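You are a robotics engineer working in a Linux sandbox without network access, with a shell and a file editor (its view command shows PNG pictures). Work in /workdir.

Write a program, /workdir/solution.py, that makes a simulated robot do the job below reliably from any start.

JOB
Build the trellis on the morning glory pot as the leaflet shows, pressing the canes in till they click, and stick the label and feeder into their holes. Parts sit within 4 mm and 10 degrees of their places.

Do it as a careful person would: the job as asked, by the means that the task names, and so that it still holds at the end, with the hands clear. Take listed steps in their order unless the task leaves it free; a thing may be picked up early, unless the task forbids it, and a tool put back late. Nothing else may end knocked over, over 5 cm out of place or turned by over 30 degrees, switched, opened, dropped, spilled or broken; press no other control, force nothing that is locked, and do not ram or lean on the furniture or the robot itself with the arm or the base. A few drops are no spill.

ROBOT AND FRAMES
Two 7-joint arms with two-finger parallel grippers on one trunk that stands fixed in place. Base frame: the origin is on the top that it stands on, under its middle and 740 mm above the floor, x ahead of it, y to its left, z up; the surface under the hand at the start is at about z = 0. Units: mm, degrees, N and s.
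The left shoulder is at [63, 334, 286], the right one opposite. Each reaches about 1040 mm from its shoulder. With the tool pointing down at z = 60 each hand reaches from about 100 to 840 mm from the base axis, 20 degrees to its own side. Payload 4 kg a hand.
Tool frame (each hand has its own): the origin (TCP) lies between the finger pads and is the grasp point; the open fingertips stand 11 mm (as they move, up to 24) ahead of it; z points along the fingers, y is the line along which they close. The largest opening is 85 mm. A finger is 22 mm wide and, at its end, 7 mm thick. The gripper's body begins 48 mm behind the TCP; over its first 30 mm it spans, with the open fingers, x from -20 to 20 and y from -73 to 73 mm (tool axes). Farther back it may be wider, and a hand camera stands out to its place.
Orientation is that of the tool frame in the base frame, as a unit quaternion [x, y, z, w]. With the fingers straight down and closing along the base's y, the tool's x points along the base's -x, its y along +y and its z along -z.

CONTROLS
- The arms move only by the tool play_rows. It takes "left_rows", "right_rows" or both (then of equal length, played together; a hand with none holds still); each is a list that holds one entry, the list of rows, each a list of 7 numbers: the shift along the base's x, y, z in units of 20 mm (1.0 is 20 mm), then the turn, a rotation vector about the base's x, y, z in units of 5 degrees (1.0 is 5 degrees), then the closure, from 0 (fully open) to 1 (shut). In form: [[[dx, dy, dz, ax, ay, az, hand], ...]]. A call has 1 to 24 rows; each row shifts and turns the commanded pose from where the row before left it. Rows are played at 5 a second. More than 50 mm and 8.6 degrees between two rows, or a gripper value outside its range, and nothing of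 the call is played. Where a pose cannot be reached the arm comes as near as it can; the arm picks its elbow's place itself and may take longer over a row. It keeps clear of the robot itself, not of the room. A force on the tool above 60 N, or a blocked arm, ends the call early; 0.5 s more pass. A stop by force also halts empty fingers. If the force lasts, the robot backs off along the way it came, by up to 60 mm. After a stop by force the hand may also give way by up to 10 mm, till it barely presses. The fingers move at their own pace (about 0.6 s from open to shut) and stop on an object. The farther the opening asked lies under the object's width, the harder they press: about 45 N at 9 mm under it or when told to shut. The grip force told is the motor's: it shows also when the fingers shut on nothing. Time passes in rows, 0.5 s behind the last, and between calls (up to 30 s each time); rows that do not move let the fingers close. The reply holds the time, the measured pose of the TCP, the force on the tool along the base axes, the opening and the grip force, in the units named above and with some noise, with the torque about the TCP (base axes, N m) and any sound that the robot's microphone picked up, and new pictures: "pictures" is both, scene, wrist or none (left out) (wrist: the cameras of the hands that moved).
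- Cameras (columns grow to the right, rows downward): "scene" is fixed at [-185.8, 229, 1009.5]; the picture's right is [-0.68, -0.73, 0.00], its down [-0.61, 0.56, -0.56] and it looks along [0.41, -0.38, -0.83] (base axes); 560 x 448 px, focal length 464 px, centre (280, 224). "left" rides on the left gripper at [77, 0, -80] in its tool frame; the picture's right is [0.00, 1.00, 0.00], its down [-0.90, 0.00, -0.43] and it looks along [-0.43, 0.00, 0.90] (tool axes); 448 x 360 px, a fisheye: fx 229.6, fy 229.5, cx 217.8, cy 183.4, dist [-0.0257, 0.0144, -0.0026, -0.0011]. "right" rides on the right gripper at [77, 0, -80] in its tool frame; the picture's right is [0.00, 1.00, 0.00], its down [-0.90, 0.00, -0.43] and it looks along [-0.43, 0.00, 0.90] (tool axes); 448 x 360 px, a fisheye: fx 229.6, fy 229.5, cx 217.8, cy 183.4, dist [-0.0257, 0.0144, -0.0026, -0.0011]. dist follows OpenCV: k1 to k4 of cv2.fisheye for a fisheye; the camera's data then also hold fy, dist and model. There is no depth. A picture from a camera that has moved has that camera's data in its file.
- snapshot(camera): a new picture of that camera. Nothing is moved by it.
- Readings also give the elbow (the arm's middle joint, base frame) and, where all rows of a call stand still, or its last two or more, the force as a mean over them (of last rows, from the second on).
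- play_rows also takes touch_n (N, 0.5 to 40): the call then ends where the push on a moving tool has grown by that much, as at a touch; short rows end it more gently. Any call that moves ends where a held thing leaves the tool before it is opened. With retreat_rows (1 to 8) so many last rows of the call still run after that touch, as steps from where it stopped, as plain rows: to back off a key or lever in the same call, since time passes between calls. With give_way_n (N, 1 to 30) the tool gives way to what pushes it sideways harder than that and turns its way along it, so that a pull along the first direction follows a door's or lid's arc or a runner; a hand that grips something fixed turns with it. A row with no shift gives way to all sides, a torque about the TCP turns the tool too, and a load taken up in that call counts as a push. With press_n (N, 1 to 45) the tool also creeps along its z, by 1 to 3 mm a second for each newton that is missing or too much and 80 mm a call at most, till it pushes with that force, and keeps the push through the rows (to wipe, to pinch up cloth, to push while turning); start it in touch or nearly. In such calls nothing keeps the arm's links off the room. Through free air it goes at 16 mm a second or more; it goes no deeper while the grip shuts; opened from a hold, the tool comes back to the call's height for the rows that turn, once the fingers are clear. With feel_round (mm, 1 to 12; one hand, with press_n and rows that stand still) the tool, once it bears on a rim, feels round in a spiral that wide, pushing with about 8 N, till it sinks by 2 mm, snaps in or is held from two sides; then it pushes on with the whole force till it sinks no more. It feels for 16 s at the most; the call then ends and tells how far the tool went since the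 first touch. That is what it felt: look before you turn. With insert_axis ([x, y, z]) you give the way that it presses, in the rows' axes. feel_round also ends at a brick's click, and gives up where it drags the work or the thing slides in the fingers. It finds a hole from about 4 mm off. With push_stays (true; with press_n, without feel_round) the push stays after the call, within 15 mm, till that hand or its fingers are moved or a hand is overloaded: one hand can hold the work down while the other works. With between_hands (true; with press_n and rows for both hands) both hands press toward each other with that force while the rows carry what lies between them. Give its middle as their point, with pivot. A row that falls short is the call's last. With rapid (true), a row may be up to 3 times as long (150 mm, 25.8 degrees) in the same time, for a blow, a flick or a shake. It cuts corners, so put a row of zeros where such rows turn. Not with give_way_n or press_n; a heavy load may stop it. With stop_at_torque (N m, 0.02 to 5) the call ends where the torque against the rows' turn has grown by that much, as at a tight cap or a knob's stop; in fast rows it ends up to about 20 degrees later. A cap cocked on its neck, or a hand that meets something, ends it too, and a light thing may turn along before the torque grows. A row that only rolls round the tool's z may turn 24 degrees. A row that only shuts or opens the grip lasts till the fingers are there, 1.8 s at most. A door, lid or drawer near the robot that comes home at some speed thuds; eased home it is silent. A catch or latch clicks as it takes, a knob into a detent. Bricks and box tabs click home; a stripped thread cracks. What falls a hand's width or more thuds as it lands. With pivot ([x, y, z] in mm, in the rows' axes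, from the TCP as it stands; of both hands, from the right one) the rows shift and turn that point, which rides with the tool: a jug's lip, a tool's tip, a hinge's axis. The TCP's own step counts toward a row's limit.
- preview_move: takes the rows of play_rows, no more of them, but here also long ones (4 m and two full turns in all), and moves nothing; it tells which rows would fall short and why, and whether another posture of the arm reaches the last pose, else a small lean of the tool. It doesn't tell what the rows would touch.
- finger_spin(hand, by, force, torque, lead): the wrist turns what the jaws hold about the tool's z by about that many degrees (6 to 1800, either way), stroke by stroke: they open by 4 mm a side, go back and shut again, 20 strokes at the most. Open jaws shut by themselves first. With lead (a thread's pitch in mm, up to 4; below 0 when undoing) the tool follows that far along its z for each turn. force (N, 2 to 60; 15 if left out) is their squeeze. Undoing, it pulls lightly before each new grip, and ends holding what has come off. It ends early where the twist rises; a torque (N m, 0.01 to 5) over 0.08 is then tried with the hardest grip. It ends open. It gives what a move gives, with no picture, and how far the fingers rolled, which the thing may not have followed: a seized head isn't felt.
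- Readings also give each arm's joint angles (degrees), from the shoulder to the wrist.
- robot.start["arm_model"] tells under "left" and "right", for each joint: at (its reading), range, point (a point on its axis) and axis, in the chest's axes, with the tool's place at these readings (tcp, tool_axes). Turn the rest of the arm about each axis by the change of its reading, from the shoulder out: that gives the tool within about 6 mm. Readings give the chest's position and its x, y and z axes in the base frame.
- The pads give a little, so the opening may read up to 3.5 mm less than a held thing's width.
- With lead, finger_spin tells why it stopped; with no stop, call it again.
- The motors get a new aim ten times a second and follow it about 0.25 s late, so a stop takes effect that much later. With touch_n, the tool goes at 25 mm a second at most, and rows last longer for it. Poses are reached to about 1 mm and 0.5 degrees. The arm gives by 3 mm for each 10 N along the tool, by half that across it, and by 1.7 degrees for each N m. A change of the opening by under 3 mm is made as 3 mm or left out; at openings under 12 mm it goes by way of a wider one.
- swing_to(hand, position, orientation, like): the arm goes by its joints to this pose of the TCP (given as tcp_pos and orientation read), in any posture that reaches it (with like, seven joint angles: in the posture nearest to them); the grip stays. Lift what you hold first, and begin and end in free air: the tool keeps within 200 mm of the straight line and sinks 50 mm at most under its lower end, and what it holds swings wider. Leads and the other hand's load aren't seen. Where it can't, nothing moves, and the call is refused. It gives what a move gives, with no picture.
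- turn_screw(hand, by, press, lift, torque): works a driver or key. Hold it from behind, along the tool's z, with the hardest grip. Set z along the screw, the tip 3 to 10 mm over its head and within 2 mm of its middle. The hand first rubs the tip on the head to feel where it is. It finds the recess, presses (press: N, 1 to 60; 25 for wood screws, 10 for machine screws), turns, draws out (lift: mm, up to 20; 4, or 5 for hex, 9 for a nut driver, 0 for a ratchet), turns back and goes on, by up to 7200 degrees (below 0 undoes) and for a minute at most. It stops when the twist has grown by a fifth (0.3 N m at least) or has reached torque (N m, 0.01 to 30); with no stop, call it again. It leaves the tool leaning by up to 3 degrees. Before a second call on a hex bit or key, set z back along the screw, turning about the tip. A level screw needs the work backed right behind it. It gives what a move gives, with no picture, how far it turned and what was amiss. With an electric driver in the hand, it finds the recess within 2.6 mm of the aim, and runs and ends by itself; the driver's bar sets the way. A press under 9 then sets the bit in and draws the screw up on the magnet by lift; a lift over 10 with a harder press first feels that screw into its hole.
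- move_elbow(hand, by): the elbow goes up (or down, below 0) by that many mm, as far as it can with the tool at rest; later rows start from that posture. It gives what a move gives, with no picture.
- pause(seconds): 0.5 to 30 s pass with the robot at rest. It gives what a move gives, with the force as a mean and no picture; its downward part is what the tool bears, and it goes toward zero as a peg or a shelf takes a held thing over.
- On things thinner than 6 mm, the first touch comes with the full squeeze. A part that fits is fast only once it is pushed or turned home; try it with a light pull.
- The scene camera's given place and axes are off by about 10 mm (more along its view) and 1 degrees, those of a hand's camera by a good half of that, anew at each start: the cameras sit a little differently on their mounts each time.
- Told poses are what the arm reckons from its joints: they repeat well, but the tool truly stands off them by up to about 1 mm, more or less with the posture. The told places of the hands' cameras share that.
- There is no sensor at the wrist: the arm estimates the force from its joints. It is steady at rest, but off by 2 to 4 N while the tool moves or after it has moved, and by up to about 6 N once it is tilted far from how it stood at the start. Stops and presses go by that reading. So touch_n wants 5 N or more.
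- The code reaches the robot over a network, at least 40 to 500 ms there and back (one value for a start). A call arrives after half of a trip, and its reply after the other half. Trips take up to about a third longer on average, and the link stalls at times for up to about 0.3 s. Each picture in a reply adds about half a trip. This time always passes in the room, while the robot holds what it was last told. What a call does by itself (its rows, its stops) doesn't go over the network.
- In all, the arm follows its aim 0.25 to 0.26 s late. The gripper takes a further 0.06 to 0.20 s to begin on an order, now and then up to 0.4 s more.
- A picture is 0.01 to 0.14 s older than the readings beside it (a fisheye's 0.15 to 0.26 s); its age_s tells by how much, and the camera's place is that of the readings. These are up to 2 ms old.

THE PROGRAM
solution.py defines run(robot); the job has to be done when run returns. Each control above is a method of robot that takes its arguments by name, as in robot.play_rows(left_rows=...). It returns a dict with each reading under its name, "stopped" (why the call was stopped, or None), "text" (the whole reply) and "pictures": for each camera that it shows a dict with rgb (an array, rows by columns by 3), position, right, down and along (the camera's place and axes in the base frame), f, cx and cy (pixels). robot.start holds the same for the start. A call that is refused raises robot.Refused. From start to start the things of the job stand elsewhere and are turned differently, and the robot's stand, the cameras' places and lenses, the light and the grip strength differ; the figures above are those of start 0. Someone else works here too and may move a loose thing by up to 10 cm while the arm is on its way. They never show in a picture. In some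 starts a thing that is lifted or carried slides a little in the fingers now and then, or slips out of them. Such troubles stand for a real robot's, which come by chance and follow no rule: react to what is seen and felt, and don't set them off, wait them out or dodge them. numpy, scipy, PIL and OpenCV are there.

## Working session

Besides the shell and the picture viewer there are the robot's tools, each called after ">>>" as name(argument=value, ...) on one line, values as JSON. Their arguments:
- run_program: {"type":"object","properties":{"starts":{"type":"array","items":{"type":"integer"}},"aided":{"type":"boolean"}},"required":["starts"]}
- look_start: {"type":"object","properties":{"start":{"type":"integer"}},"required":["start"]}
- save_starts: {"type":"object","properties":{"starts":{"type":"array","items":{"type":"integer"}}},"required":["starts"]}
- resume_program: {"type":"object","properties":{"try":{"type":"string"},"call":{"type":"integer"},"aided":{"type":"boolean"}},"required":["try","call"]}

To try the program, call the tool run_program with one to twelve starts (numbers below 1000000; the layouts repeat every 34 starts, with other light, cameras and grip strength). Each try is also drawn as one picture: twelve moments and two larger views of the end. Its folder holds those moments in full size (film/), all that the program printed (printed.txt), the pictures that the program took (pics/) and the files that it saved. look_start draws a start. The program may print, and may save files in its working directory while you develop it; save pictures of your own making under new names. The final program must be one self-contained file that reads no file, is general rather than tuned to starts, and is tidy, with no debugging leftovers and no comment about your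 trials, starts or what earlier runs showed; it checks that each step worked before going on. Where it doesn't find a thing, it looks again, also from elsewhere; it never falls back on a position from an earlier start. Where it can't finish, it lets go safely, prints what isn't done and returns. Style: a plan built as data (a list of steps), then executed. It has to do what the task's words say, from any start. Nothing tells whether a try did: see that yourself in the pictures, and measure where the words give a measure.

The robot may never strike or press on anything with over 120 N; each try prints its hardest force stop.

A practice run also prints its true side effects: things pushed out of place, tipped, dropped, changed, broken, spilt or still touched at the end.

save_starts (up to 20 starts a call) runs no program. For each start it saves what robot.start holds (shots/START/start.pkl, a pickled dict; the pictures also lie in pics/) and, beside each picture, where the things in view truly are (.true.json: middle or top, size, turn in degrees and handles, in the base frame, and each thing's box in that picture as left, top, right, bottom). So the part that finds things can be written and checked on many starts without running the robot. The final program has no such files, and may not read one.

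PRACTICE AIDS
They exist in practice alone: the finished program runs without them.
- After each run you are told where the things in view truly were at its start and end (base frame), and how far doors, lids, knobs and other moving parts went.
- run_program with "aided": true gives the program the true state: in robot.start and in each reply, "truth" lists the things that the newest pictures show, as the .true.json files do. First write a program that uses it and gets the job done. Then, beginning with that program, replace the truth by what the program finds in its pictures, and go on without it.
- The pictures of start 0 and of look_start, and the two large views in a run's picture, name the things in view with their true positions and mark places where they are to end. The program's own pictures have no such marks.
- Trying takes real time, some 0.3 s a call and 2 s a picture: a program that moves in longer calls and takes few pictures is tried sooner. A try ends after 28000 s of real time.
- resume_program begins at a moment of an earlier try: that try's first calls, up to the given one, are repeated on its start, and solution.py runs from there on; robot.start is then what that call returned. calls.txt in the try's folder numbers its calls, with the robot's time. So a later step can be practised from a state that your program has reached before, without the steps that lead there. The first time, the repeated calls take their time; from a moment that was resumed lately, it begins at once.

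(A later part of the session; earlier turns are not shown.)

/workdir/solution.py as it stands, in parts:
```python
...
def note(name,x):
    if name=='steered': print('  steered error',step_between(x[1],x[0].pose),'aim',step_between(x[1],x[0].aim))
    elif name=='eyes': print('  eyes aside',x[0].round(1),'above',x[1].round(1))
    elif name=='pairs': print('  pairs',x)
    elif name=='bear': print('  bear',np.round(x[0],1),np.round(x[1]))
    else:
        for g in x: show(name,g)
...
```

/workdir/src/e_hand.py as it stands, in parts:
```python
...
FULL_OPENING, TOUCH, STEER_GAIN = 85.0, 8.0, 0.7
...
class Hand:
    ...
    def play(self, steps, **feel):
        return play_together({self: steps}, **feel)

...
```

```bash
cd /workdir; cat src/e_hand.py src/f_cell.py; cat dev/drops3.py dev/full.py dev/logwrap.py
```

```text
# ---------------------------------------------------------------- driving one hand

FULL_OPENING, TOUCH, STEER_GAIN = 85.0, 8.0, 0.7


def play_together(steps_of, **feel):
    """Plays steps (mm and degrees) for each hand. Only calls that feel their way may be stopped."""
    rows = {hand.name + "_rows": [[[*map(float, step / [20, 20, 20, 5, 5, 5]), hand.closure] for step in steps]]
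            for hand, steps in steps_of.items()}
    reply = next(iter(steps_of)).call("play_rows", **rows, **feel)
    for hand, steps in steps_of.items():
        hand.aim = hand.pose if reply["stopped"] else reduce(stepped, steps, hand.aim)
    if reply["stopped"] and (not feel or "left the tool" in reply["stopped"]):
        raise Trouble(reply["stopped"])
    return reply


class Hand:
    """One arm with its gripper and camera."""

    def __init__(self, robot, name, readings):
        self.robot, self.name, self.readings, self.camera = robot, name, readings, Camera()
        chest = frame(readings["chest position"], np.array(readings["chest axes"]).T)
        self.arm = Arm(readings["arm_model"][name], chest)
        self.aim, self.closure = self.pose, float(np.clip(1 - self.width / FULL_OPENING, 0, 1))
        self.load, self.grasp = None, None      # name of the held part; tool pose in its frame
        self.span, self.source = 0.0, None      # the part's width between the fingers; where it was taken from
        self.planned, self.parked = [], False   # poses it is about to pass; whether it is out of the way
        self.free_height, self.clicks = 0.0, 0  # where it came down from; clicks heard so far

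    @property
    def pose(self):
        axes = Rotation.from_quat(self.readings[self.name + "_orientation"]).as_matrix()
        return frame(self.readings[self.name + "_tcp_pos"], axes)

    @property
    def joints(self):
        return np.array(self.readings[self.name + "_joint angles"], float)

    @property
    def width(self):
        return self.readings[self.name + "_grip_width"]

    @property
    def force(self):
        return np.array(self.readings[self.name + "_contact_force"], float)

    @property
    def holds(self):
        return max(self.span - 3.5, 1.2) < self.width < self.span + 4

    def call(self, control, **arguments):
        try:
            reply = getattr(self.robot, control)(**arguments)
        except self.robot.Refused as refusal:
            raise NoWay(f"{control} was refused: {refusal}") from refusal
        self.readings.update({key: value for key, value in reply.items() if key != "pictures"})
        self.clicks += "snap" in reply["text"].partition("heard:")[2]
        return reply

    def play(self, steps, **feel):
        return play_together({self: steps}, **feel)

    def line(self, goal, pace=25.0, **feel):
        """Moves straight to a pose, by about pace mm a row."""
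        way = step_between(self.aim, goal)
        count = int(max(np.linalg.norm(way[:3]) / pace, np.linalg.norm(way[3:]) / 5)) + 1
        for done in range(0, count, 24):
            reply = self.play([way / count] * min(24, count - done), **feel)
            if reply["stopped"]:
                break
        return reply

    def feel_to(self, goal, pace=5.0):
        """Moves straight until a light touch is felt twice at one place. Returns how far the goal still is."""
        left = np.inf
        for _ in range(5):
            stopped = self.line(goal, pace, touch_n=TOUCH)["stopped"]
            before, left = left, apart(self.pose, goal)[0]
            if not stopped or before - left < 1.5:
                break
        return left

    def steer(self, goal, count):
        """Sinks to a pose in short steps, each of which makes up for how far the last one strayed."""
        rise = max(self.pose[2, 3] - goal[2, 3], 0)
        for height, drop in zip(np.linspace(rise, 0, count + 1), np.full(count, rise / count)):
            stray = step_between(self.pose, raised(goal, height))
            self.play([STEER_GAIN * stray - drop * np.eye(6)[2]])

    def swing(self, postures):
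        """Turns the joints through the postures, in stages short enough to stay on that path."""
        for start, goal in zip([self.joints] + postures, postures):
            count = int((np.abs(goal - start) * JOINT_WEIGHT).max() // 30) + 1
            for q in np.linspace(start, goal, count + 1)[1:]:
                self.swing_stage(q)

    def swing_stage(self, q, halvings=2):
        pose = self.arm.chain(q[None])[0][0]
        try:
            reply = self.call("swing_to", hand=self.name, position=pose[:3, 3].tolist(), like=q.tolist(),
                              orientation=Rotation.from_matrix(pose[:3, :3]).as_quat().tolist())
        except NoWay:
            if halvings:
                for part in ((self.joints + q) / 2, q):
                    self.swing_stage(part, halvings - 1)
            else:
                self.line(pose)
            return
        self.aim = self.pose if reply["stopped"] else pose
        if reply["stopped"]:
            raise Trouble(f"the {self.name} arm was stopped: {reply['stopped']}")

    def open_to(self, width):
        self.closure = float(np.clip(1 - width / FULL_OPENING, 0, 1))
        return self.play([np.zeros(6)])

    def check_grip(self):
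        if not self.holds:
            raise Trouble(f"the {self.load} is not between the fingers")

    def rest(self, seconds=0.5):
        return self.call("pause", seconds=seconds)

    def balls(self, hand_balls):
        """Balls that cover the arm as it stands and wherever it is about to go."""
        postures = [self.joints[None]]
        for pose in self.planned:
            postures.append(self.arm.follow(postures[-1], pose[None], 4)[0])
        centres, radii = self.arm.balls(np.vstack(postures), hand_balls)
        return np.vstack([*centres, self.arm.shoulder]), np.r_[np.tile(radii, len(postures)), 72]

    def silhouette(self):
        centres, radii = self.arm.balls(self.joints[None], gripper_balls(self.width))
        return centres[0], radii


# ---------------------------------------------------------------- the work place

CAMERA_IN_TOOL = frame((77, 0, -80), Rotation.from_matrix(
    np.column_stack([Y, (-0.9026, 0, -0.4306), (-0.4306, 0, 0.9026)])).as_matrix())
ABOVE_ALL, ABOVE_SMALL_PARTS, ABOVE_FLAT_PARTS = 280.0, 125.0, 35.0


def kind_of(name):
    return name.split()[0]


def viewpoint(target, distance, azimuth, elevation, upside_down):
    """The tool pose from which the camera sees the target a little above its fingers."""
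    sight = -direction(azimuth, elevation)
    right = direction(azimuth + (90 if upside_down else -90), 0)
    camera = frame(target - distance * sight, np.column_stack([right, np.cross(sight, right), sight]))
    return camera @ turn(X, -9) @ inverse(CAMERA_IN_TOOL)


def sameness(way, target, views, spread):
    """A cost for looking at the target from a direction that differs by less than the spread from earlier ones."""
    angles = np.array([angle_between(way, view.pose[:3, 3] - target) for view in views])
    return 1.5 * np.maximum(spread - np.minimum(angles, 180 - angles), 0).sum()


def body_balls(kind, pose):
    """Balls (x, y, z, radius) that cover a thing."""
    if kind in HOOPS:
        balls = [(*corner(a, 6), 10) for a in range(0, 360, 9)]
    else:
        balls = {"pot": [(0, 0, 62, 82), (22, 0, 165, 48)],
                 "leaflet": [(z / 2 - 71, y, z - 5, 36) for y in range(-180, 181, 45) for z in range(30, 265, 45)],
                 "label": [(0, 0, z, 8) for z in (6, 20, 34, 48)] + [(0, y, 72, 18) for y in (-12, 12)],
                 "feeder": [(0, 0, z, 6) for z in (5, 17, 29)] + [(0, 0, z, 13) for z in (50, 67, 84, 101)],
                 "cane": [(0, 0, z, 8) for z in np.linspace(6, CANE_LENGTH - 6, 22)]}[kind]
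    balls = np.array(balls, float)
    return np.column_stack([carry(pose, balls[:, :3]), balls[:, 3]])


def blocks_of(kind, pose):
    """Upright obstacles that cover a thing."""
    if kind == "pot":
        return ([block(pose, RIM_TOP, radius=85), block(pose @ shift(19, -3), 152, (14, 31), 12),
                 block(pose @ shift(23, 4.5) @ turn(Z, 27), 180, (33, 12), 7), block(pose @ shift(25, 1), 212, (7, 18), 12)]
                + [block(pose @ frame(corner(a, 0)), RIM_TOP, radius=11) for a in CORNERS])
    if kind == "leaflet":
        return [block(pose @ shift(near / 2), top, ((200 - near) / 2, 215))
                for near, top in ((0, 30), (15, 70), (35, 130), (65, 200), (100, 275))]
    if kind == "holder":
        return [block(pose, 36, (22, 60))]
    if kind in HOOPS:
        pieces = [pose @ frame(corner(a, 6)) @ turn(Z, a) for a in range(0, 360, 45)]
        return [block(piece, piece[2, 3] + 10 + 38 * abs(piece[2, 1]), (0, 30), 10) for piece in pieces]
    if kind == "label" and pose[2, 2] > 0.9:
        return [block(pose, pose[2, 3] + LABEL_LENGTH, (0, 24), 2)]
    foot, head = carry(pose, [0 * Z, LENGTH[kind] * Z])
    radius = {"cane": 6, "feeder": 12, "label": 25}[kind]
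    top = max(foot[2], head[2]) + min(radius, 12) * np.hypot(*pose[:2, 2])
    return [block(frame((foot + head) / 2) @ turn(Z, heading(head - foot)), top,
                  (np.hypot(*(head - foot)[:2]) / 2, 0), radius)]


class Cell:
    """Both hands and what is known of the things round them."""

    def __init__(self, robot):
        readings = {key: value for key, value in robot.start.items() if key != "pictures"}
        self.hands = [Hand(robot, name, readings) for name in ("left", "right")]
        self.things, self.seats = {}, {}    # poses: in the base frame; of fitted parts, in the pot's frame
        self.first_views = [self.view_of(hand, robot.start["pictures"][hand.name]) for hand in self.hands]
        self.floor, self.walls, self.pot_astray = ABOVE_ALL, None, False
        self.measure_table(self.first_views)

    def measure_table(self, views):
        far, right = table_edges(views)
        self.walls = (far, right - 10)

    def set_pot(self, pose):
        self.things["pot"] = pose = shift(*pose[:2, 3]) @ turn(Z, heading(pose[:2, 0]))
        self.things.update({name: pose @ seat for name, seat in self.seats.items()})
        self.pot_astray = False

    def set_seat(self, name, seat):
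        self.seats[name], self.things[name] = seat, self.things["pot"] @ seat

    def set_holder(self):
        """The block that holds label and feeder lies between them."""
        label, feeder = self.things["label"], self.things["feeder"]
        if label[2, 2] > 0.9 and abs(apart(label, feeder)[0] - 62) < 10:
            self.things["holder"] = frame((label + feeder)[:3, 3] / 2, label[:3, :3])

    def other(self, hand):
        return self.hands[hand is self.hands[0]]

    def by_distance(self, point):
        return sorted(self.hands, key=lambda hand: np.linalg.norm(hand.arm.shoulder - point))

    # ------------------------------------------------ moving

    @staticmethod
    def loaded_balls(hand):
        balls = gripper_balls(hand.width)
        return np.vstack([balls, body_balls(kind_of(hand.load), inverse(hand.grasp))]) if hand.load else balls

    def blocks(self, hand, ignore=()):
        mast = [block(np.eye(4), 1200, radius=45), block(np.eye(4), 80, (90, 30), 5),
                block(frame(self.other(hand).arm.shoulder), 350, radius=52)]
        away = [*ignore, *(h.load for h in self.hands)]
        return mast + [b for name, pose in self.things.items() if name not in away for b in blocks_of(kind_of(name), pose)]

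    def space(self, hand):
        """What the hand and its load must avoid on the way."""
        other = self.other(hand)
        return Space(hand.arm, self.loaded_balls(hand), self.blocks(hand), self.walls, self.floor,
                     other.balls(self.loaded_balls(other)))

    def work_space(self, hand, opening, part, watched=False):
        """What the hand must avoid while it handles the part. The other arm is parked, will watch, or holds the part."""
        other = self.other(hand)
        shoulder, pot = other.arm.shoulder, self.things["pot"][:3, 3]
        other_arm, room = (shoulder + np.outer(range(0, 450, 60), Z), np.full(8, 78)), None
        if watched:
            room = np.linspace(pot + 200 * unit(shoulder - pot) + 200 * Z, shoulder + 300 * Z, 5)
        elif other.load:
            other_arm = other.silhouette()
        return Space(hand.arm, gripper_balls(opening), self.blocks(hand, [part]), self.walls, -2.0, other_arm, room)

    def travel(self, hand, ranked):
        """Swings to the first posture of a well ranked way that it finds a path to; returns its option."""
        space, goals = self.space(hand), []
        for way in ranked:
            if len(goals) < 30 and all(np.abs(way[2] - goal[2]).max() > 10 + len(goals) for goal in goals):
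                goals += [way] if min(space.clearance(way[2][None])) > -3 else []
        postures, costs = np.array([goal[2] for goal in goals]), np.array([goal[0] for goal in goals])
        route = next(filter(None, (goals and space.route(hand.joints, postures, costs, margin) for margin in SWING_MARGINS)), None)
        if route is None:
            raise NoWay(f"the {hand.name} hand has no free way")
        _, which, posture = goals[route[0]]
        if np.abs(posture - hand.joints).max() > 0.5:
            hand.parked = False
            hand.free_height = 0.0
            hand.swing(route[1])
        hand.free_height = hand.aim[2, 3]
        return which

    def park(self, hand):
        """Takes an empty hand up and to its own side, away from the work."""
        if not hand.parked and not hand.load:
            side, above_base = np.sign(hand.arm.shoulder[1]), hand.arm.shoulder * [1, 1, 0] + 540 * Z
            options = [(0.3 * abs(azimuth - 60), [frame(above_base) @ turn(Z, side * azimuth) @ shift(330) @ turn(Y, 145) @ turn(Z, roll)])
                       for azimuth in range(-15, 76, 15) for roll in range(0, 360, 45)]
            self.travel(hand, self.space(hand).rank(options, hand.joints, 12))
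            hand.parked = True

    # ------------------------------------------------ looking

    def view_of(self, hand, picture):
        return View(picture, hand.camera, map(np.concatenate, zip(*(h.silhouette() for h in self.hands))))

    def look(self, hand):
        hand.rest()
        return self.view_of(hand, hand.call("snapshot", camera=hand.name)["pictures"][hand.name])

    def past_known(self, view):
        """The view without what the leaflet, the pot and the fitted parts hide."""
        balls = [body_balls(kind_of(name), self.things[name]) for name in ("leaflet", "pot", *self.seats) if name in self.things]
        return view.behind(np.vstack(balls)[:, :3], np.vstack(balls)[:, 3]) if balls else view

    def look_at(self, hand, target, distances, elevations, sights=(), dislike=lambda way: 0, seen=None):
        """A picture of the target; the first distance and elevation are liked best.

        The sights, above all the first, should be in free view; the thing named seen hides nothing.
        """
        space, options = self.space(hand), []
        hiding, other_arm = replace(space, blocks=self.blocks(hand, [seen]), floor=-50), self.other(hand).silhouette()
        steps = np.r_[np.arange(14.0, 60, 5), np.arange(60.0, 450, 15)][:, None]
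        for distance, elevation, azimuth in itertools.product(distances, elevations, range(0, 360, 15)):
            way = direction(azimuth, elevation)
            cost = 0.1 * abs(distance - distances[0]) + 0.4 * abs(elevation - elevations[0]) + dislike(way)
            for number, sight in enumerate(sights):
                ray = sight + np.minimum(steps, distance - 30) * unit(target + distance * way - sight)
                if min(hiding.gaps(ray).min(), ball_gap(ray, np.zeros(len(ray)), *other_arm)) < 1:
                    cost += 25 if number else 500
            options += [(cost + 3 * flip, [viewpoint(target, distance, azimuth, elevation, flip)]) for flip in (0, 1)]
        self.travel(hand, space.rank(options, hand.joints, 15))
        return self.look(hand)

    def look_round(self, hand, target, count, spread, *wishes, earlier=()):
        """Pictures of the target from directions that differ, also from those of earlier ones."""
        views = []
        for _ in range(count):
            views.append(self.look_at(hand, target, *wishes, dislike=lambda way: sameness(way, target, [*earlier, *views], spread)))
        return views

    def look_with_either(self, target, *wishes):
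        for hand in self.by_distance(target):
            with suppress(NoWay):
                if not hand.load:
                    self.park(self.other(hand))
                    return self.look_at(hand, target, *wishes)
        raise NoWay("no hand can get a view")

    def spot(self, name, views, near=None, fallen=False):
        """Notes where the thing is if the views show it."""
        kind = kind_of(name)
        found = find(views if kind in ("pot", "leaflet") else list(map(self.past_known, views)), kind, near, fallen)
        if found is not None and kind == "pot":
            self.set_pot(found)
        elif found is not None:
            self.things[name] = found
        return found is not None

    def search(self, name, near, fallen=False):
        """Looks over the table, place by place, until the thing is found."""
        places = [np.array([x, y, 0.0]) for x in (250, self.walls[0] - 180) for y in np.arange(self.walls[1] + 220, 600, 280)]
        for place in [near * [1, 1, 0]] + sorted(places, key=lambda place: np.linalg.norm(place - near)):
            with suppress(NoWay):
                if self.spot(name, [self.look_with_either(place, (420, 500, 580), (70, 80, 55))], fallen=fallen):
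                    return
        raise Trouble(f"the {name} is not to be seen")

    def calibrate(self, hand):
        """Finds how the hand's camera sits on its mount, from pictures all round the pot."""
        self.park(self.other(hand))
        views = self.look_round(hand, carry(self.things["pot"], 110 * Z), 4, 50, (220, 260, 310, 380), (60, 75, 45, 35))
        for search in (30, 45, 30):
            pot, = fit(views, [Guess("pot", self.things["pot"], (20, 20, 0.3, 0, 0, 10))], search, calibrate=True)
            self.set_pot(pot.pose)
            if min(pot.shares) > 0.65:
                hand.camera.calibrated = True
                return views
        hand.camera.mount = np.eye(4)
        self.spot("pot", views)
        raise Trouble(f"the {hand.name} camera's pictures of the pot don't agree")
_fetch=Builder.fetch; DROPPED={}
def fetch(b,name,seat):
    h=_fetch(b,name,seat); c=b.cell; k=kind_of(name); n=DROPPED[name]=DROPPED.get(name,0)+1
    if n>2 or (n==2 and h.source[2,2]<.9): return h
    rng=b.rng; held=h.pose@inverse(h.grasp); m=middle(k,held)
    if n==2:
        for _ in range(300):
            d=direction(rng.uniform(0,360),0)*rng.uniform(50,130); yaw=rng.uniform(-40,40)
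            mv=frame(m+d+20*Z)@turn(Z,yaw)@frame(-m); to=mv@h.aim; p=m+d
            if np.linalg.norm((p-c.things['pot'][:3,3])[:2])<190 or not 180<p[0]<c.walls[0]-150: continue
            if c.space(h).rank([(0,[h.aim,to])],h.joints,8) and Arm.slack(h.arm.follow(h.joints[None],to[None],8)[0])[0]>3: break
        else: print('NO DROP PLACE'); return h
        h.line(raised(h.aim,20)); h.feel_to(to,15); h.feel_to(raised(h.aim,-rng.uniform(0,60)),15)
    with suppress(Trouble): h.open_to(h.span+5)
    h.rest(1.5); h.open_to(0); h.rest(); h.check_grip(); return h
Builder.fetch=fetch
_sight=Builder.sight
def sight(b,name):
    v=_sight(b,name); k=kind_of(name); p=b.cell.things[name]
    if name in DROPPED: print('SIGHT',name,versus(ROB.truth,Guess(k,p,())))
    return v
Builder.sight=sight
ATTEMPTS=6
def run(robot):
    global ROB
    ROB=robot=Logged(robot); b=Builder(robot); b.rng=np.random.default_rng(int(abs(robot.start['left_tcp_pos'][0])*10)); res=[]
    robot.busy=lambda:list(TRUE.values())
    try:
        for k in (0,1,2):
            dump(b,k); ok=carry_out(b,PLAN[k]); res.append(int(ok))
            if not ok: carry_out(b,PLAN[-1])
    except Exception: print(traceback.format_exc())
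    robot.save(); print('='*3000+'RESULT',res)
RESUME=None
def run(robot):
    global ROB
    ROB=robot=Logged(robot)
    b,k0=restore(robot,RESUME) if RESUME else (Builder(robot),0)
    res='DONE'; t0=time.time()
    try:
        for k,step in list(enumerate(PLAN))[k0:]:
            robot.busy=lambda: [TRUE[kind_of(step.arguments[0])]] if step.arguments else []
            dump(b,k)
            if not carry_out(b,step): res='GAVE UP at '+step.title; carry_out(b,PLAN[-1]); break
    except Exception: print(traceback.format_exc()); res='CRASH'
    robot.save(); print('='*3000); print('RESULT',res,f'real {time.time()-t0:.0f}s cpu {time.process_time():.0f}s')
import pickle, time, traceback, os
np.set_printoptions(precision=2,suppress=True,linewidth=220)
def six(p): return step_between(np.eye(4),p)
class Logged:
    def __init__(s,r): s.r=r; s.start=r.start; s.Refused=r.Refused; s.n=0; s.log=[]; s.truth=r.start.get('truth'); s.quiet=False; s.fits=[]; s.balls={}; s.known=list(s.truth or []); s.busy=lambda:[]
    def __getattr__(s,name):
        def f(**kw):
            try: r=getattr(s.r,name)(**kw)
            except s.r.Refused as e:
                print('   REFUSED',name,str(e)[:200]); raise
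            s.n+=1
            if r.get('truth'):
                for a in r['truth']:
                    o=[b for b in s.known if b['name']==a['name']]
                    if a['name']!='green cane':
                        if o and np.abs(np.array(a['centre'])-o[0]['centre']).max()>2.5 and a['name'] not in s.busy(): print('  MOVED',a['name'],o[0]['centre'],o[0]['yaw'],'->',a['centre'],a['yaw'],a['tilt'])
                        s.known=[b for b in s.known if b['name']!=a['name']]+[a]
                s.truth=r['truth']
            if name=='snapshot':
                s.log.append((s.n,kw['camera'],r['pictures'][kw['camera']],r.get('truth'))); s.quiet or print(f'   #{s.n} snap {kw["camera"]}'); return r
            h=kw.get('hand') or ('left' if 'left_rows' in kw else 'right' if 'right_rows' in kw else None)
            ex=[l[:110] for l in r['text'].split('\n') if l and not l.startswith(('left_','right_','chest','time','hardest','stops so','pictures')) and 'allow a turn' not in l]
            if h and (ex or name!='swing_to' and not s.quiet and not('left_rows' in kw and 'right_rows' in kw)):
                o={k:v for k,v in kw.items() if k not in('hand','left_rows','right_rows','position','orientation','like')}
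                print(f"   #{s.n} t{r['time']} {name[:5]} {h[0]} {o or ''} p{r[h+'_tcp_pos']} F{r[h+'_contact_force']} w{r[h+'_grip_width']}/{r[h+'_finger_force']}",ex or '')
            elif ex: print('   #',s.n,name,ex)
            return r
        return f
    def save(s): pickle.dump(dict(log=s.log,fits=s.fits,balls=s.balls),open('log.pkl','wb'))
TRUE={'pot':'morning glory pot','label':'plant label','feeder':'plant feeder','cane':'green cane','yellow':'yellow hoop','red':'red hoop','leaflet':'trellis leaflet','tips':'morning glory pot'}
def versus(truth,g):
    c=[a for a in truth or [] if a['name']==TRUE[g.kind]]
    m=carry(g.pose,{'pot':106,'tips':106,'yellow':6,'red':6}.get(g.kind,LENGTH.get(g.kind,0)/2)*Z)
    if not c: return f'at {m}'
    a=min(c,key=lambda a:np.linalg.norm(a['centre']-m))
    return f"at {m} err {m-a['centre']} yaw {heading(g.pose[:2,0]):.1f}/{a['yaw']} tilt {angle_between(g.pose[:3,2],Z):.1f}/{a['tilt']}"
ROB=None; _fit=fit
def show(name,g): print(f'  fit{getattr(g,"no","")} {name} {g.kind} sup {'/'.join(f'{x:.2f}'[1:] if x<1 else '1' for x in g.shares)} v{g.votes} moved {g.moved}',versus(ROB.truth,g))
def fit(views,guesses,*a,**k):
    import sys
    before=[g.pose.copy() for g in guesses]; out=_fit(views,guesses,*a,**k); f=sys._getframe(1); names=[]
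    while f and len(names)<6: names.append(f.f_code.co_name); f=f.f_back
    if 'find' not in names:
        ROB.fits.append((ROB.n,names[0],[(next((n for n,_,p,_ in ROB.log if p is v.lens),0),v.camera.mount.copy(),v.camera.gain.copy()) for v in views],[(g.kind,b,g.pose.copy(),g.doubt,g.hidden_below) for g,b in zip(guesses,before)]))
        for g,b in zip(guesses,before):
            g.no=len(ROB.fits)-1; g.moved=six(inverse(b)@g.pose)
            if names[0] not in('measure','hoop_on_canes','check_seated'): show(names[0],g)
    return out
def note(name,x):
    if name=='steered': print('  steered error',step_between(x[1],x[0].pose),'aim',step_between(x[1],x[0].aim))
    elif name=='eyes': print('  eyes aside',x[0].round(1),'above',x[1].round(1))
    elif name=='pairs': print('  pairs',x)
    elif name=='bear': print('  bear',np.round(x[0],1),np.round(x[1]))
    else:
        for g in x: show(name,g)
_vi=View.__init__
def _view(s,picture,camera,balls):
    balls=list(balls); _vi(s,picture,camera,balls); ROB.balls[ROB.n]=(balls,camera.mount.copy(),camera.gain.copy())
View.__init__=_view
_rec=Builder.recover
def _recover(b):
    dump(b,ROB.k,f'trouble{ROB.n}'); _rec(b)
Builder.recover=_recover
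def dump(b,k,fn=None):
    c=b.cell; ROB.k=k
    pickle.dump(dict(k=k,n=ROB.n,readings=c.hands[0].readings,job={a:v for a,v in vars(b).items() if a!='cell'},cell={a:v for a,v in vars(c).items() if a not in('hands','first_views')},
        hands=[dict(mount=h.camera.mount,gain=h.camera.gain,cal=h.camera.calibrated,parked=h.parked,load=h.load,grasp=h.grasp,closure=h.closure,aim=h.aim,span=h.span,source=h.source,planned=h.planned,free_height=h.free_height) for h in c.hands]),open(f'{fn}.pkl' if fn else f'state{k}.pkl','wb'))
    print(f'--- {fn}' if fn else f'=== step {k} at call {ROB.n}: '+PLAN[k].title)
def restore(robot,path):
    d=pickle.load(open(path,'rb')); st=pickle.load(open('/workdir/shots/5/start.pkl','rb'))
    robot.start=dict(robot.start,pictures=st['pictures']); b=Builder(robot); vars(b).update(d['job']); vars(b.cell).update(d['cell']); robot.n=d['n']
    for h,e in zip(b.cell.hands,d['hands']):
        h.camera.mount,h.camera.gain,h.camera.calibrated,h.parked,h.load,h.grasp,h.closure,h.aim=[e[k] for k in('mount','gain','cal','parked','load','grasp','closure','aim')]
        vars(h).update({k:e[k] for k in('span','source','planned','free_height') if k in e})
    return b,d['k']
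```

```bash
cd /workdir; cp -r src src_old5; python3 - <<'E'
p='src/e_hand.py'; s=open(p).read()
s=s.replace('''        self.closure = float(np.clip(1 - width / FULL_OPENING, 0, 1))
        return self.play([np.zeros(6)])
''','''        self.closure = float(np.clip(1 - width / FULL_OPENING, 0, 1))
        try:
            self.play([np.zeros(6)])
        except Trouble:     # the first call ends early if the robot feels a part leave the fingers
            self.play([np.zeros(6)])
''')
open(p,'w').write(s)
E
cat dev/build.sh; cat > dev/final.sh <<'E'
#!/bin/sh
cd /workdir; dev/build.sh src/g_job.py; grep -v '^ *note(' solution.py > /tmp/s.py; cp /tmp/s.py solution.py; python3 -m py_compile solution.py; wc -l solution.py
E
chmod +x dev/final.sh; dev/final.sh; python3 -m pyflakes solution.py 2>&1 | head; grep -n "open_to" solution.py | head -30
```

```text
#!/bin/bash
cd /workdir; cat src/a_head.py src/b_arm.py src/c_vision.py $(ls src/d_*.py 2>/dev/null) src/e_hand.py src/f_cell.py "$@" > solution.py; python3 -m py_compile solution.py && echo built
built
1677 solution.py
python3.13: No module named pyflakes
915:    def open_to(self, width):
1361:                hand.open_to(span + ROOM_TO_PICK)
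1374:            hand.open_to(hand.span + room)
1379:        hand.open_to(0)
1435:        watcher.open_to(FULL_OPENING)
1548:                    hand.open_to(PRESS_OPENING)
1579:        hand.open_to(hand.span + ROOM_TO_RELEASE)
1611:                hand.open_to(hand.span + ROOM_TO_PICK)
```

>>> run_program(starts=[100,101,102,103,104,105,106,107,108,109,110,111])

```text
start 100: the program ran to its end; ended at 1124 s after 580 calls; force stops 0; side effects: none; picture: runs/040_start100/film.png
truly, at the start (base frame, mm): yellow hoop middle [327.0, -181.0, 6.0], turned -87.0 degrees; red hoop middle [596.0, -214.0, 6.0], turned -97.0 degrees; plant label middle [576.0, -6.0, 51.0], turned -53.0 degrees; plant feeder middle [613.0, -56.0, 62.0], turned -53.0 degrees; green cane middle [261.0, 450.0, 17.0], turned 157.0 degrees; green cane middle [300.0, 434.0, 17.0], turned -23.0 degrees; green cane middle [340.0, 417.0, 17.0], turned -23.0 degrees; green cane middle [381.0, 400.0, 17.0], turned -23.0 degrees; morning glory pot middle [405.0, 90.0, 106.0], turned -90.0 degrees; trellis leaflet middle [609.0, 320.0, 133.0], turned -89.0 degrees; cane rest middle [320.0, 422.0, 8.0], turned -113.0 degrees; label block middle [594.0, -30.0, 18.0], turned -53.0 degrees
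truly, at the end (base frame, mm): yellow hoop middle [405.0, 90.0, 226.0], turned -179.0 degrees; red hoop middle [405.0, 90.0, 346.0], turned 1.0 degrees; plant label middle [362.0, 110.0, 115.0], turned -90.0 degrees; plant feeder middle [383.0, 52.0, 126.0], turned 37.0 degrees; green cane middle [338.0, 156.0, 223.0], turned -103.0 degrees; green cane middle [339.0, 23.0, 223.0], turned 133.0 degrees; green cane middle [471.0, 157.0, 223.0], turned -60.0 degrees; green cane middle [472.0, 24.0, 223.0], turned -76.0 degrees
The trellis is built.

start 101: the program ran to its end; ended at 1063 s after 550 calls; force stops 0; side effects: none; picture: runs/040_start101/film.png
truly, at the start (base frame, mm): yellow hoop middle [327.0, -501.0, 6.0], turned -177.0 degrees; red hoop middle [605.0, -561.0, 6.0], turned 13.0 degrees; plant label middle [559.0, -293.0, 51.0], turned -69.0 degrees; plant feeder middle [581.0, -350.0, 62.0], turned -69.0 degrees; green cane middle [168.0, 102.0, 17.0], turned 149.0 degrees; green cane middle [204.0, 80.0, 17.0], turned -31.0 degrees; green cane middle [242.0, 58.0, 17.0], turned -31.0 degrees; green cane middle [280.0, 35.0, 17.0], turned -31.0 degrees; trellis leaflet middle [612.0, 135.0, 133.0], turned -92.0 degrees; morning glory pot middle [405.0, -210.0, 106.0], turned -90.0 degrees; label block middle [570.0, -321.0, 18.0], turned -69.0 degrees; cane rest middle [222.0, 66.0, 8.0], turned -121.0 degrees
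truly, at the end (base frame, mm): yellow hoop middle [405.0, -210.0, 226.0], turned 89.0 degrees; red hoop middle [405.0, -210.0, 346.0], turned 89.0 degrees; plant label middle [364.0, -190.0, 115.0], turned -91.0 degrees; plant feeder middle [379.0, -248.0, 126.0], turned -152.0 degrees; green cane middle [339.0, -143.0, 223.0], turned -99.0 degrees; green cane middle [338.0, -276.0, 223.0], turned 89.0 degrees; green cane middle [472.0, -145.0, 223.0], turned -75.0 degrees; green cane middle [471.0, -278.0, 223.0], turned -77.0 degrees
The trellis is built.

start 102: the program ran to its end; ended at 1223 s after 628 calls; force stops 0; side effects: none; picture: runs/040_start102/film.png
truly, at the start (base frame, mm): yellow hoop middle [232.0, -464.0, 6.0], turned 179.0 degrees; red hoop middle [478.0, -571.0, 6.0], turned 86.0 degrees; plant label middle [507.0, -265.0, 51.0], turned -71.0 degrees; plant feeder middle [527.0, -323.0, 62.0], turned -71.0 degrees; green cane middle [199.0, 114.0, 17.0], turned 155.0 degrees; green cane middle [237.0, 96.0, 17.0], turned -25.0 degrees; green cane middle [277.0, 77.0, 17.0], turned -25.0 degrees; green cane middle [317.0, 59.0, 17.0], turned -25.0 degrees; trellis leaflet middle [520.0, 57.0, 133.0], turned -87.0 degrees; label block middle [517.0, -293.0, 18.0], turned -71.0 degrees; morning glory pot middle [305.0, -210.0, 106.0], turned -90.0 degrees; cane rest middle [257.0, 84.0, 8.0], turned -115.0 degrees
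truly, at the end (base frame, mm): yellow hoop middle [304.0, -209.0, 226.0], turned -180.0 degrees; red hoop middle [304.0, -209.0, 346.0], turned -179.0 degrees; plant label middle [263.0, -190.0, 115.0], turned 89.0 degrees; plant feeder middle [281.0, -247.0, 126.0], turned -131.0 degrees; green cane middle [238.0, -144.0, 223.0], turned -120.0 degrees; green cane middle [372.0, -276.0, 223.0], turned -92.0 degrees; green cane middle [371.0, -143.0, 223.0], turned -92.0 degrees; green cane middle [239.0, -277.0, 223.0], turned 119.0 degrees
push the yellow hoop down to the collars: stopped in row 2 (left hand): the held thing left the tool; the commanded pose is now the measured one
The trellis is built.

start 103: the program ran to its end; ended at 1166 s after 569 calls; force stops 0; side effects: none; picture: runs/040_start103/film.png
truly, at the start (base frame, mm): yellow hoop middle [252.0, -212.0, 6.0], turned 18.0 degrees; red hoop middle [527.0, -224.0, 6.0], turned -148.0 degrees; plant label middle [571.0, 65.0, 51.0], turned -71.0 degrees; plant feeder middle [591.0, 6.0, 62.0], turned -71.0 degrees; green cane middle [259.0, 377.0, 17.0], turned 180.0 degrees; green cane middle [301.0, 377.0, 17.0], turned 0.0 degrees; green cane middle [345.0, 377.0, 17.0], turned 0.0 degrees; green cane middle [389.0, 377.0, 17.0], turned 0.0 degrees; trellis leaflet middle [561.0, 475.0, 133.0], turned -81.0 degrees; morning glory pot middle [355.0, 90.0, 106.0], turned -90.0 degrees; cane rest middle [324.0, 374.0, 8.0], turned -90.0 degrees; label block middle [581.0, 36.0, 18.0], turned -71.0 degrees
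truly, at the end (base frame, mm): yellow hoop middle [355.0, 90.0, 226.0], turned 90.0 degrees; red hoop middle [355.0, 90.0, 346.0], turned 0.0 degrees; plant label middle [313.0, 110.0, 115.0], turned -90.0 degrees; plant feeder middle [331.0, 54.0, 126.0], turned -152.0 degrees; green cane middle [288.0, 156.0, 223.0], turned -101.0 degrees; green cane middle [421.0, 157.0, 223.0], turned -39.0 degrees; green cane middle [289.0, 23.0, 223.0], turned 135.0 degrees; green cane middle [422.0, 24.0, 223.0], turned -78.0 degrees
thread the red hoop on the tips: the red is not where it was seen
The trellis is built.

start 104: the program ran to its end; ended at 1018 s after 543 calls; force stops 0; side effects: none; picture: runs/040_start104/film.png
truly, at the start (base frame, mm): yellow hoop middle [312.0, -466.0, 6.0], turned -81.0 degrees; red hoop middle [550.0, -610.0, 6.0], turned -9.0 degrees; plant label middle [525.0, -349.0, 51.0], turned -70.0 degrees; plant feeder middle [546.0, -407.0, 62.0], turned -70.0 degrees; green cane middle [151.0, 81.0, 17.0], turned 173.0 degrees; green cane middle [192.0, 76.0, 17.0], turned -7.0 degrees; green cane middle [236.0, 71.0, 17.0], turned -7.0 degrees; green cane middle [280.0, 66.0, 17.0], turned -7.0 degrees; trellis leaflet middle [547.0, 151.0, 133.0], turned -97.0 degrees; morning glory pot middle [405.0, -210.0, 106.0], turned -90.0 degrees; label block middle [535.0, -378.0, 18.0], turned -70.0 degrees
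truly, at the end (base frame, mm): yellow hoop middle [405.0, -211.0, 226.0], turned -179.0 degrees; red hoop middle [405.0, -210.0, 346.0], turned 90.0 degrees; plant label middle [363.0, -190.0, 115.0], turned -90.0 degrees; plant feeder middle [383.0, -247.0, 126.0], turned -159.0 degrees; green cane middle [472.0, -276.0, 223.0], turned 80.0 degrees; green cane middle [338.0, -144.0, 223.0], turned -105.0 degrees; green cane middle [339.0, -277.0, 223.0], turned 90.0 degrees; green cane middle [471.0, -143.0, 223.0], turned -78.0 degrees
The trellis is built.

start 105: the program ran to its end; ended at 1220 s after 676 calls; force stops 0; side effects: none; picture: runs/040_start105/film.png
truly, at the start (base frame, mm): yellow hoop middle [177.0, -683.0, 6.0], turned 108.0 degrees; red hoop middle [562.0, -1010.0, 6.0], turned 139.0 degrees; plant label middle [547.0, -748.0, 51.0], turned -116.0 degrees; plant feeder middle [520.0, -803.0, 62.0], turned -116.0 degrees; green cane middle [210.0, -346.0, 17.0], turned -172.0 degrees; green cane middle [251.0, -340.0, 17.0], turned 8.0 degrees; green cane middle [295.0, -334.0, 17.0], turned 8.0 degrees; green cane middle [338.0, -327.0, 17.0], turned 8.0 degrees; morning glory pot middle [405.0, -610.0, 106.0], turned -90.0 degrees; trellis leaflet middle [598.0, -263.0, 133.0], turned -77.0 degrees; label block middle [534.0, -775.0, 18.0], turned -116.0 degrees; folded green shorts middle [325.0, 218.0, 24.0], turned -89.0 degrees; folded grey shorts middle [319.0, 209.0, 8.0], turned -91.0 degrees; cane rest middle [274.0, -339.0, 8.0], turned -82.0 degrees
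truly, at the end (base frame, mm): yellow hoop middle [403.0, -608.0, 226.0], turned 89.0 degrees; red hoop middle [404.0, -609.0, 346.0], turned 179.0 degrees; plant label middle [361.0, -587.0, 115.0], turned -91.0 degrees; plant feeder middle [379.0, -644.0, 126.0], turned -91.0 degrees; green cane middle [338.0, -541.0, 223.0], turned 32.0 degrees; green cane middle [469.0, -676.0, 223.0], turned 42.0 degrees; green cane middle [336.0, -673.0, 223.0], turned 29.0 degrees; green cane middle [471.0, -543.0, 223.0], turned 58.0 degrees
stick the label into its slot: the label doesn't go in
The trellis is built.

start 106: the program ran to its end; ended at 1011 s after 570 calls; force stops 0; side effects: none; picture: runs/040_start106/film.png
truly, at the start (base frame, mm): yellow hoop middle [170.0, -741.0, 6.0], turned 122.0 degrees; red hoop middle [498.0, -949.0, 6.0], turned -70.0 degrees; plant label middle [658.0, -611.0, 51.0], turned -124.0 degrees; plant feeder middle [623.0, -662.0, 62.0], turned -124.0 degrees; green cane middle [184.0, -300.0, 17.0], turned -177.0 degrees; green cane middle [226.0, -298.0, 17.0], turned 3.0 degrees; green cane middle [270.0, -296.0, 17.0], turned 3.0 degrees; green cane middle [314.0, -294.0, 17.0], turned 3.0 degrees; morning glory pot middle [405.0, -610.0, 106.0], turned -90.0 degrees; trellis leaflet middle [572.0, -278.0, 133.0], turned -75.0 degrees; label block middle [641.0, -636.0, 18.0], turned -124.0 degrees
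truly, at the end (base frame, mm): yellow hoop middle [405.0, -612.0, 226.0], turned 91.0 degrees; red hoop middle [405.0, -611.0, 346.0], turned 1.0 degrees; plant label middle [363.0, -592.0, 115.0], turned 91.0 degrees; plant feeder middle [381.0, -647.0, 126.0], turned -98.0 degrees; green cane middle [338.0, -546.0, 223.0], turned 50.0 degrees; green cane middle [471.0, -544.0, 223.0], turned 59.0 degrees; green cane middle [339.0, -678.0, 223.0], turned 28.0 degrees; green cane middle [472.0, -677.0, 223.0], turned 41.0 degrees
The trellis is built.

start 107: the program ran to its end; ended at 1140 s after 537 calls; force stops 0; side effects: none; picture: runs/040_start107/film.png
truly, at the start (base frame, mm): yellow hoop middle [314.0, -155.0, 6.0], turned 2.0 degrees; red hoop middle [603.0, -333.0, 6.0], turned -93.0 degrees; plant label middle [529.0, -92.0, 51.0], turned -107.0 degrees; plant feeder middle [510.0, -151.0, 62.0], turned -107.0 degrees; green cane middle [233.0, 323.0, 17.0], turned -173.0 degrees; green cane middle [275.0, 328.0, 17.0], turned 7.0 degrees; green cane middle [319.0, 334.0, 17.0], turned 7.0 degrees; green cane middle [362.0, 340.0, 17.0], turned 7.0 degrees; morning glory pot middle [405.0, 90.0, 106.0], turned -90.0 degrees; trellis leaflet middle [568.0, 474.0, 133.0], turned -83.0 degrees; label block middle [520.0, -120.0, 18.0], turned -107.0 degrees; cane rest middle [298.0, 329.0, 8.0], turned -83.0 degrees
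truly, at the end (base frame, mm): yellow hoop middle [405.0, 90.0, 226.0], turned -91.0 degrees; red hoop middle [405.0, 90.0, 346.0], turned 89.0 degrees; plant label middle [362.0, 110.0, 115.0], turned -90.0 degrees; plant feeder middle [380.0, 54.0, 126.0], turned -170.0 degrees; green cane middle [339.0, 157.0, 223.0], turned -90.0 degrees; green cane middle [338.0, 24.0, 223.0], turned 120.0 degrees; green cane middle [471.0, 23.0, 223.0], turned 117.0 degrees; green cane middle [472.0, 156.0, 223.0], turned -78.0 degrees
The trellis is built.

start 108: the program ran to its end; ended at 1062 s after 557 calls; force stops 0; side effects: none; picture: runs/040_start108/film.png
truly, at the start (base frame, mm): yellow hoop middle [349.0, -501.0, 6.0], turned -89.0 degrees; red hoop middle [586.0, -584.0, 6.0], turned -81.0 degrees; plant label middle [571.0, -291.0, 51.0], turned -74.0 degrees; plant feeder middle [588.0, -351.0, 62.0], turned -74.0 degrees; green cane middle [154.0, 84.0, 17.0], turned 168.0 degrees; green cane middle [196.0, 74.0, 17.0], turned -12.0 degrees; green cane middle [239.0, 65.0, 17.0], turned -12.0 degrees; green cane middle [281.0, 55.0, 17.0], turned -12.0 degrees; trellis leaflet middle [573.0, 109.0, 133.0], turned -93.0 degrees; morning glory pot middle [405.0, -210.0, 106.0], turned -90.0 degrees; label block middle [579.0, -320.0, 18.0], turned -74.0 degrees
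truly, at the end (base frame, mm): yellow hoop middle [404.0, -210.0, 226.0], turned 90.0 degrees; red hoop middle [405.0, -210.0, 346.0], turned 0.0 degrees; plant label middle [362.0, -190.0, 115.0], turned -90.0 degrees; plant feeder middle [383.0, -245.0, 126.0], turned -164.0 degrees; green cane middle [338.0, -144.0, 223.0], turned -87.0 degrees; green cane middle [472.0, -276.0, 223.0], turned 86.0 degrees; green cane middle [339.0, -277.0, 223.0], turned 90.0 degrees; green cane middle [471.0, -143.0, 223.0], turned -94.0 degrees
The trellis is built.

start 109: the program ran to its end; ended at 1057 s after 548 calls; force stops 0; side effects: none; picture: runs/040_start109/film.png
truly, at the start (base frame, mm): yellow hoop middle [343.0, -454.0, 6.0], turned -71.0 degrees; red hoop middle [558.0, -565.0, 6.0], turned -45.0 degrees; plant label middle [622.0, -222.0, 51.0], turned -104.0 degrees; plant feeder middle [607.0, -282.0, 62.0], turned -104.0 degrees; green cane middle [183.0, 88.0, 17.0], turned 152.0 degrees; green cane middle [220.0, 68.0, 17.0], turned -28.0 degrees; green cane middle [259.0, 47.0, 17.0], turned -28.0 degrees; green cane middle [298.0, 27.0, 17.0], turned -28.0 degrees; trellis leaflet middle [560.0, 172.0, 133.0], turned -96.0 degrees; morning glory pot middle [405.0, -210.0, 106.0], turned -90.0 degrees; label block middle [615.0, -251.0, 18.0], turned -104.0 degrees; cane rest middle [239.0, 55.0, 8.0], turned -118.0 degrees
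truly, at the end (base frame, mm): yellow hoop middle [405.0, -210.0, 226.0], turned -89.0 degrees; red hoop middle [404.0, -209.0, 346.0], turned 91.0 degrees; plant label middle [363.0, -190.0, 115.0], turned -90.0 degrees; plant feeder middle [381.0, -247.0, 126.0], turned -137.0 degrees; green cane middle [473.0, -275.0, 223.0], turned 63.0 degrees; green cane middle [338.0, -144.0, 223.0], turned -90.0 degrees; green cane middle [340.0, -277.0, 223.0], turned 89.0 degrees; green cane middle [470.0, -142.0, 223.0], turned -60.0 degrees
The trellis is built.

start 110: the program ran to its end; ended at 1039 s after 562 calls; force stops 0; side effects: none; picture: runs/040_start110/film.png
truly, at the start (base frame, mm): yellow hoop middle [279.0, -160.0, 6.0], turned -67.0 degrees; red hoop middle [569.0, -300.0, 6.0], turned 165.0 degrees; plant label middle [566.0, -62.0, 51.0], turned -93.0 degrees; plant feeder middle [562.0, -124.0, 62.0], turned -93.0 degrees; green cane middle [241.0, 399.0, 17.0], turned -157.0 degrees; green cane middle [280.0, 415.0, 17.0], turned 23.0 degrees; green cane middle [320.0, 432.0, 17.0], turned 23.0 degrees; green cane middle [361.0, 449.0, 17.0], turned 23.0 degrees; trellis leaflet middle [553.0, 435.0, 133.0], turned -90.0 degrees; morning glory pot middle [405.0, 90.0, 106.0], turned -90.0 degrees; cane rest middle [302.0, 422.0, 8.0], turned -67.0 degrees; label block middle [565.0, -92.0, 18.0], turned -93.0 degrees
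truly, at the end (base frame, mm): yellow hoop middle [405.0, 90.0, 226.0], turned -179.0 degrees; red hoop middle [405.0, 90.0, 346.0], turned -90.0 degrees; plant label middle [363.0, 110.0, 115.0], turned -90.0 degrees; plant feeder middle [380.0, 54.0, 126.0], turned -127.0 degrees; green cane middle [339.0, 157.0, 223.0], turned -87.0 degrees; green cane middle [338.0, 24.0, 223.0], turned 120.0 degrees; green cane middle [472.0, 156.0, 223.0], turned -80.0 degrees; green cane middle [471.0, 23.0, 223.0], turned -79.0 degrees
push the yellow hoop down to the collars: stopped in row 9 (left hand): the held thing left the tool; the commanded pose is now the measured one
The trellis is built.

start 111: the program ran to its end; ended at 1233 s after 688 calls; force stops 0; side effects: none; picture: runs/040_start111/film.png
truly, at the start (base frame, mm): yellow hoop middle [146.0, -654.0, 6.0], turned -46.0 degrees; red hoop middle [584.0, -800.0, 6.0], turned 26.0 degrees; plant label middle [484.0, -556.0, 51.0], turned -77.0 degrees; plant feeder middle [497.0, -617.0, 62.0], turned -77.0 degrees; green cane middle [151.0, -176.0, 17.0], turned -172.0 degrees; green cane middle [193.0, -171.0, 17.0], turned 8.0 degrees; green cane middle [237.0, -165.0, 17.0], turned 8.0 degrees; green cane middle [280.0, -159.0, 17.0], turned 8.0 degrees; trellis leaflet middle [600.0, -79.0, 133.0], turned -85.0 degrees; morning glory pot middle [405.0, -410.0, 106.0], turned -90.0 degrees; label block middle [490.0, -586.0, 18.0], turned -77.0 degrees; cane rest middle [216.0, -170.0, 8.0], turned -82.0 degrees
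truly, at the end (base frame, mm): yellow hoop middle [405.0, -410.0, 226.0], turned -90.0 degrees; red hoop middle [405.0, -410.0, 346.0], turned 90.0 degrees; plant label middle [363.0, -390.0, 115.0], turned -90.0 degrees; plant feeder middle [383.0, -447.0, 126.0], turned 53.0 degrees; green cane middle [339.0, -343.0, 223.0], turned -104.0 degrees; green cane middle [339.0, -476.0, 223.0], turned 74.0 degrees; green cane middle [471.0, -343.0, 223.0], turned -59.0 degrees; green cane middle [471.0, -476.0, 223.0], turned 70.0 degrees
press cane 2 into its socket: the cane 2 doesn't go in
The trellis is built.
```

View /workdir/runs/040_start111/film.png

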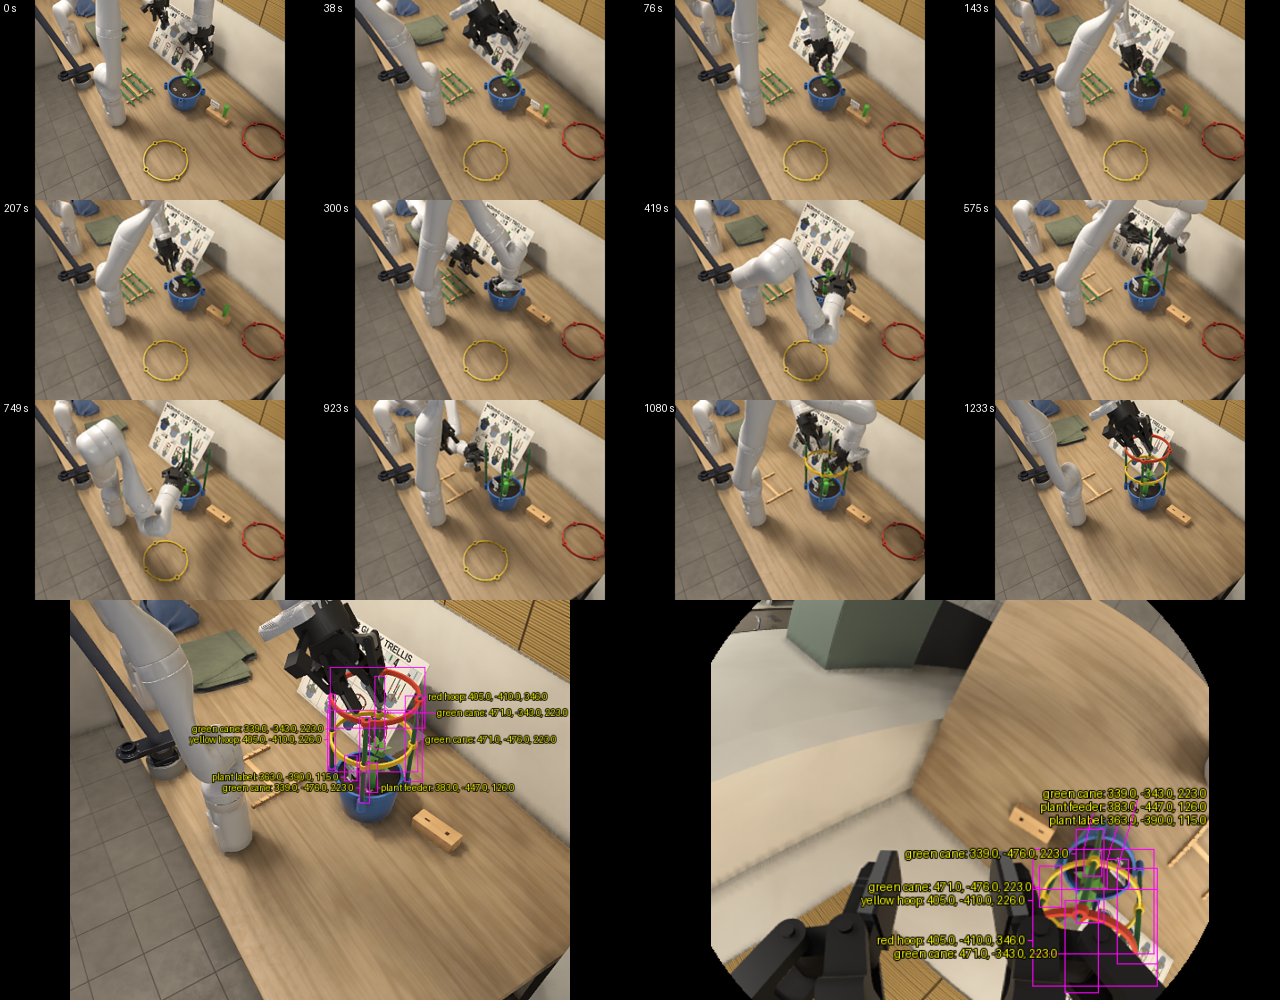

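```bash
cd /workdir; cp solution.py good_040.py; ls runs/040_start111; head -c 1500 runs/040_start111/calls.txt; wc runs/040_start111/calls.txt; cat runs/040_start111/printed.txt | head
```

```text
calls.txt
film
film.png
pics
printed.txt
solution.py
1 5.0 s swing_to
2 7.1 s swing_to
3 10.9 s swing_to
4 12.1 s pause
5 12.2 s snapshot
6 16.9 s swing_to
7 18.5 s swing_to
8 20.2 s swing_to
9 21.3 s pause
10 21.5 s snapshot
11 25.0 s swing_to
12 27.9 s swing_to
13 30.7 s swing_to
14 32.7 s swing_to
15 33.8 s pause
16 34.0 s snapshot
17 37.6 s swing_to
18 40.7 s swing_to
19 43.8 s swing_to
20 45.0 s pause
21 45.1 s snapshot
22 48.1 s swing_to
23 50.2 s swing_to
24 52.1 s swing_to
25 54.9 s swing_to
26 58.1 s swing_to
27 59.2 s pause
28 59.4 s snapshot
29 63.6 s swing_to
30 67.0 s swing_to
31 68.2 s pause
32 68.3 s snapshot
33 70.8 s swing_to
34 76.0 s swing_to
35 77.2 s pause
36 77.3 s snapshot
37 80.4 s swing_to
38 82.4 s swing_to
39 84.5 s swing_to
40 85.6 s pause
41 85.7 s snapshot
42 96.2 s swing_to
43 98.5 s swing_to
44 100.8 s swing_to
45 104.8 s swing_to
46 105.9 s pause
47 106.1 s snapshot
48 108.0 s play_rows
49 112.7 s swing_to
50 117.4 s swing_to
51 121.1 s play_rows
52 122.2 s pause
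53 122.4 s snapshot
54 123.5 s play_rows
55 124.4 s play_rows
56 126.4 s play_rows
57 127.6 s play_rows
58 129.3 s play_rows
59 130.7 s play_rows
60 134.5 s swing_to
61 137.0 s swing_to
62 139.7 s swing_to
63 140.9 s swing_to
64 142.9 s play_rows
65 143.8 s play_rows
66 149.9 s swing_to
67 153.6 s swing_to
68 157.4 s swing_to
69 159.5 s swing_to
70 161.6 s swing_to
71 162.7 s pause
72 162.8 s snapshot
73 166.9 s swing_to
74 169.8 s swing_to
75 171.8 s swing_to
76 172.9 s pause
77 173.1 s snapshot
78 174.3 s pause
79 174.4 s snapshot
80   683  2732 14423 runs/040_start111/calls.txt
press cane 2 into its socket: the cane 2 doesn't go in
The trellis is built.
```

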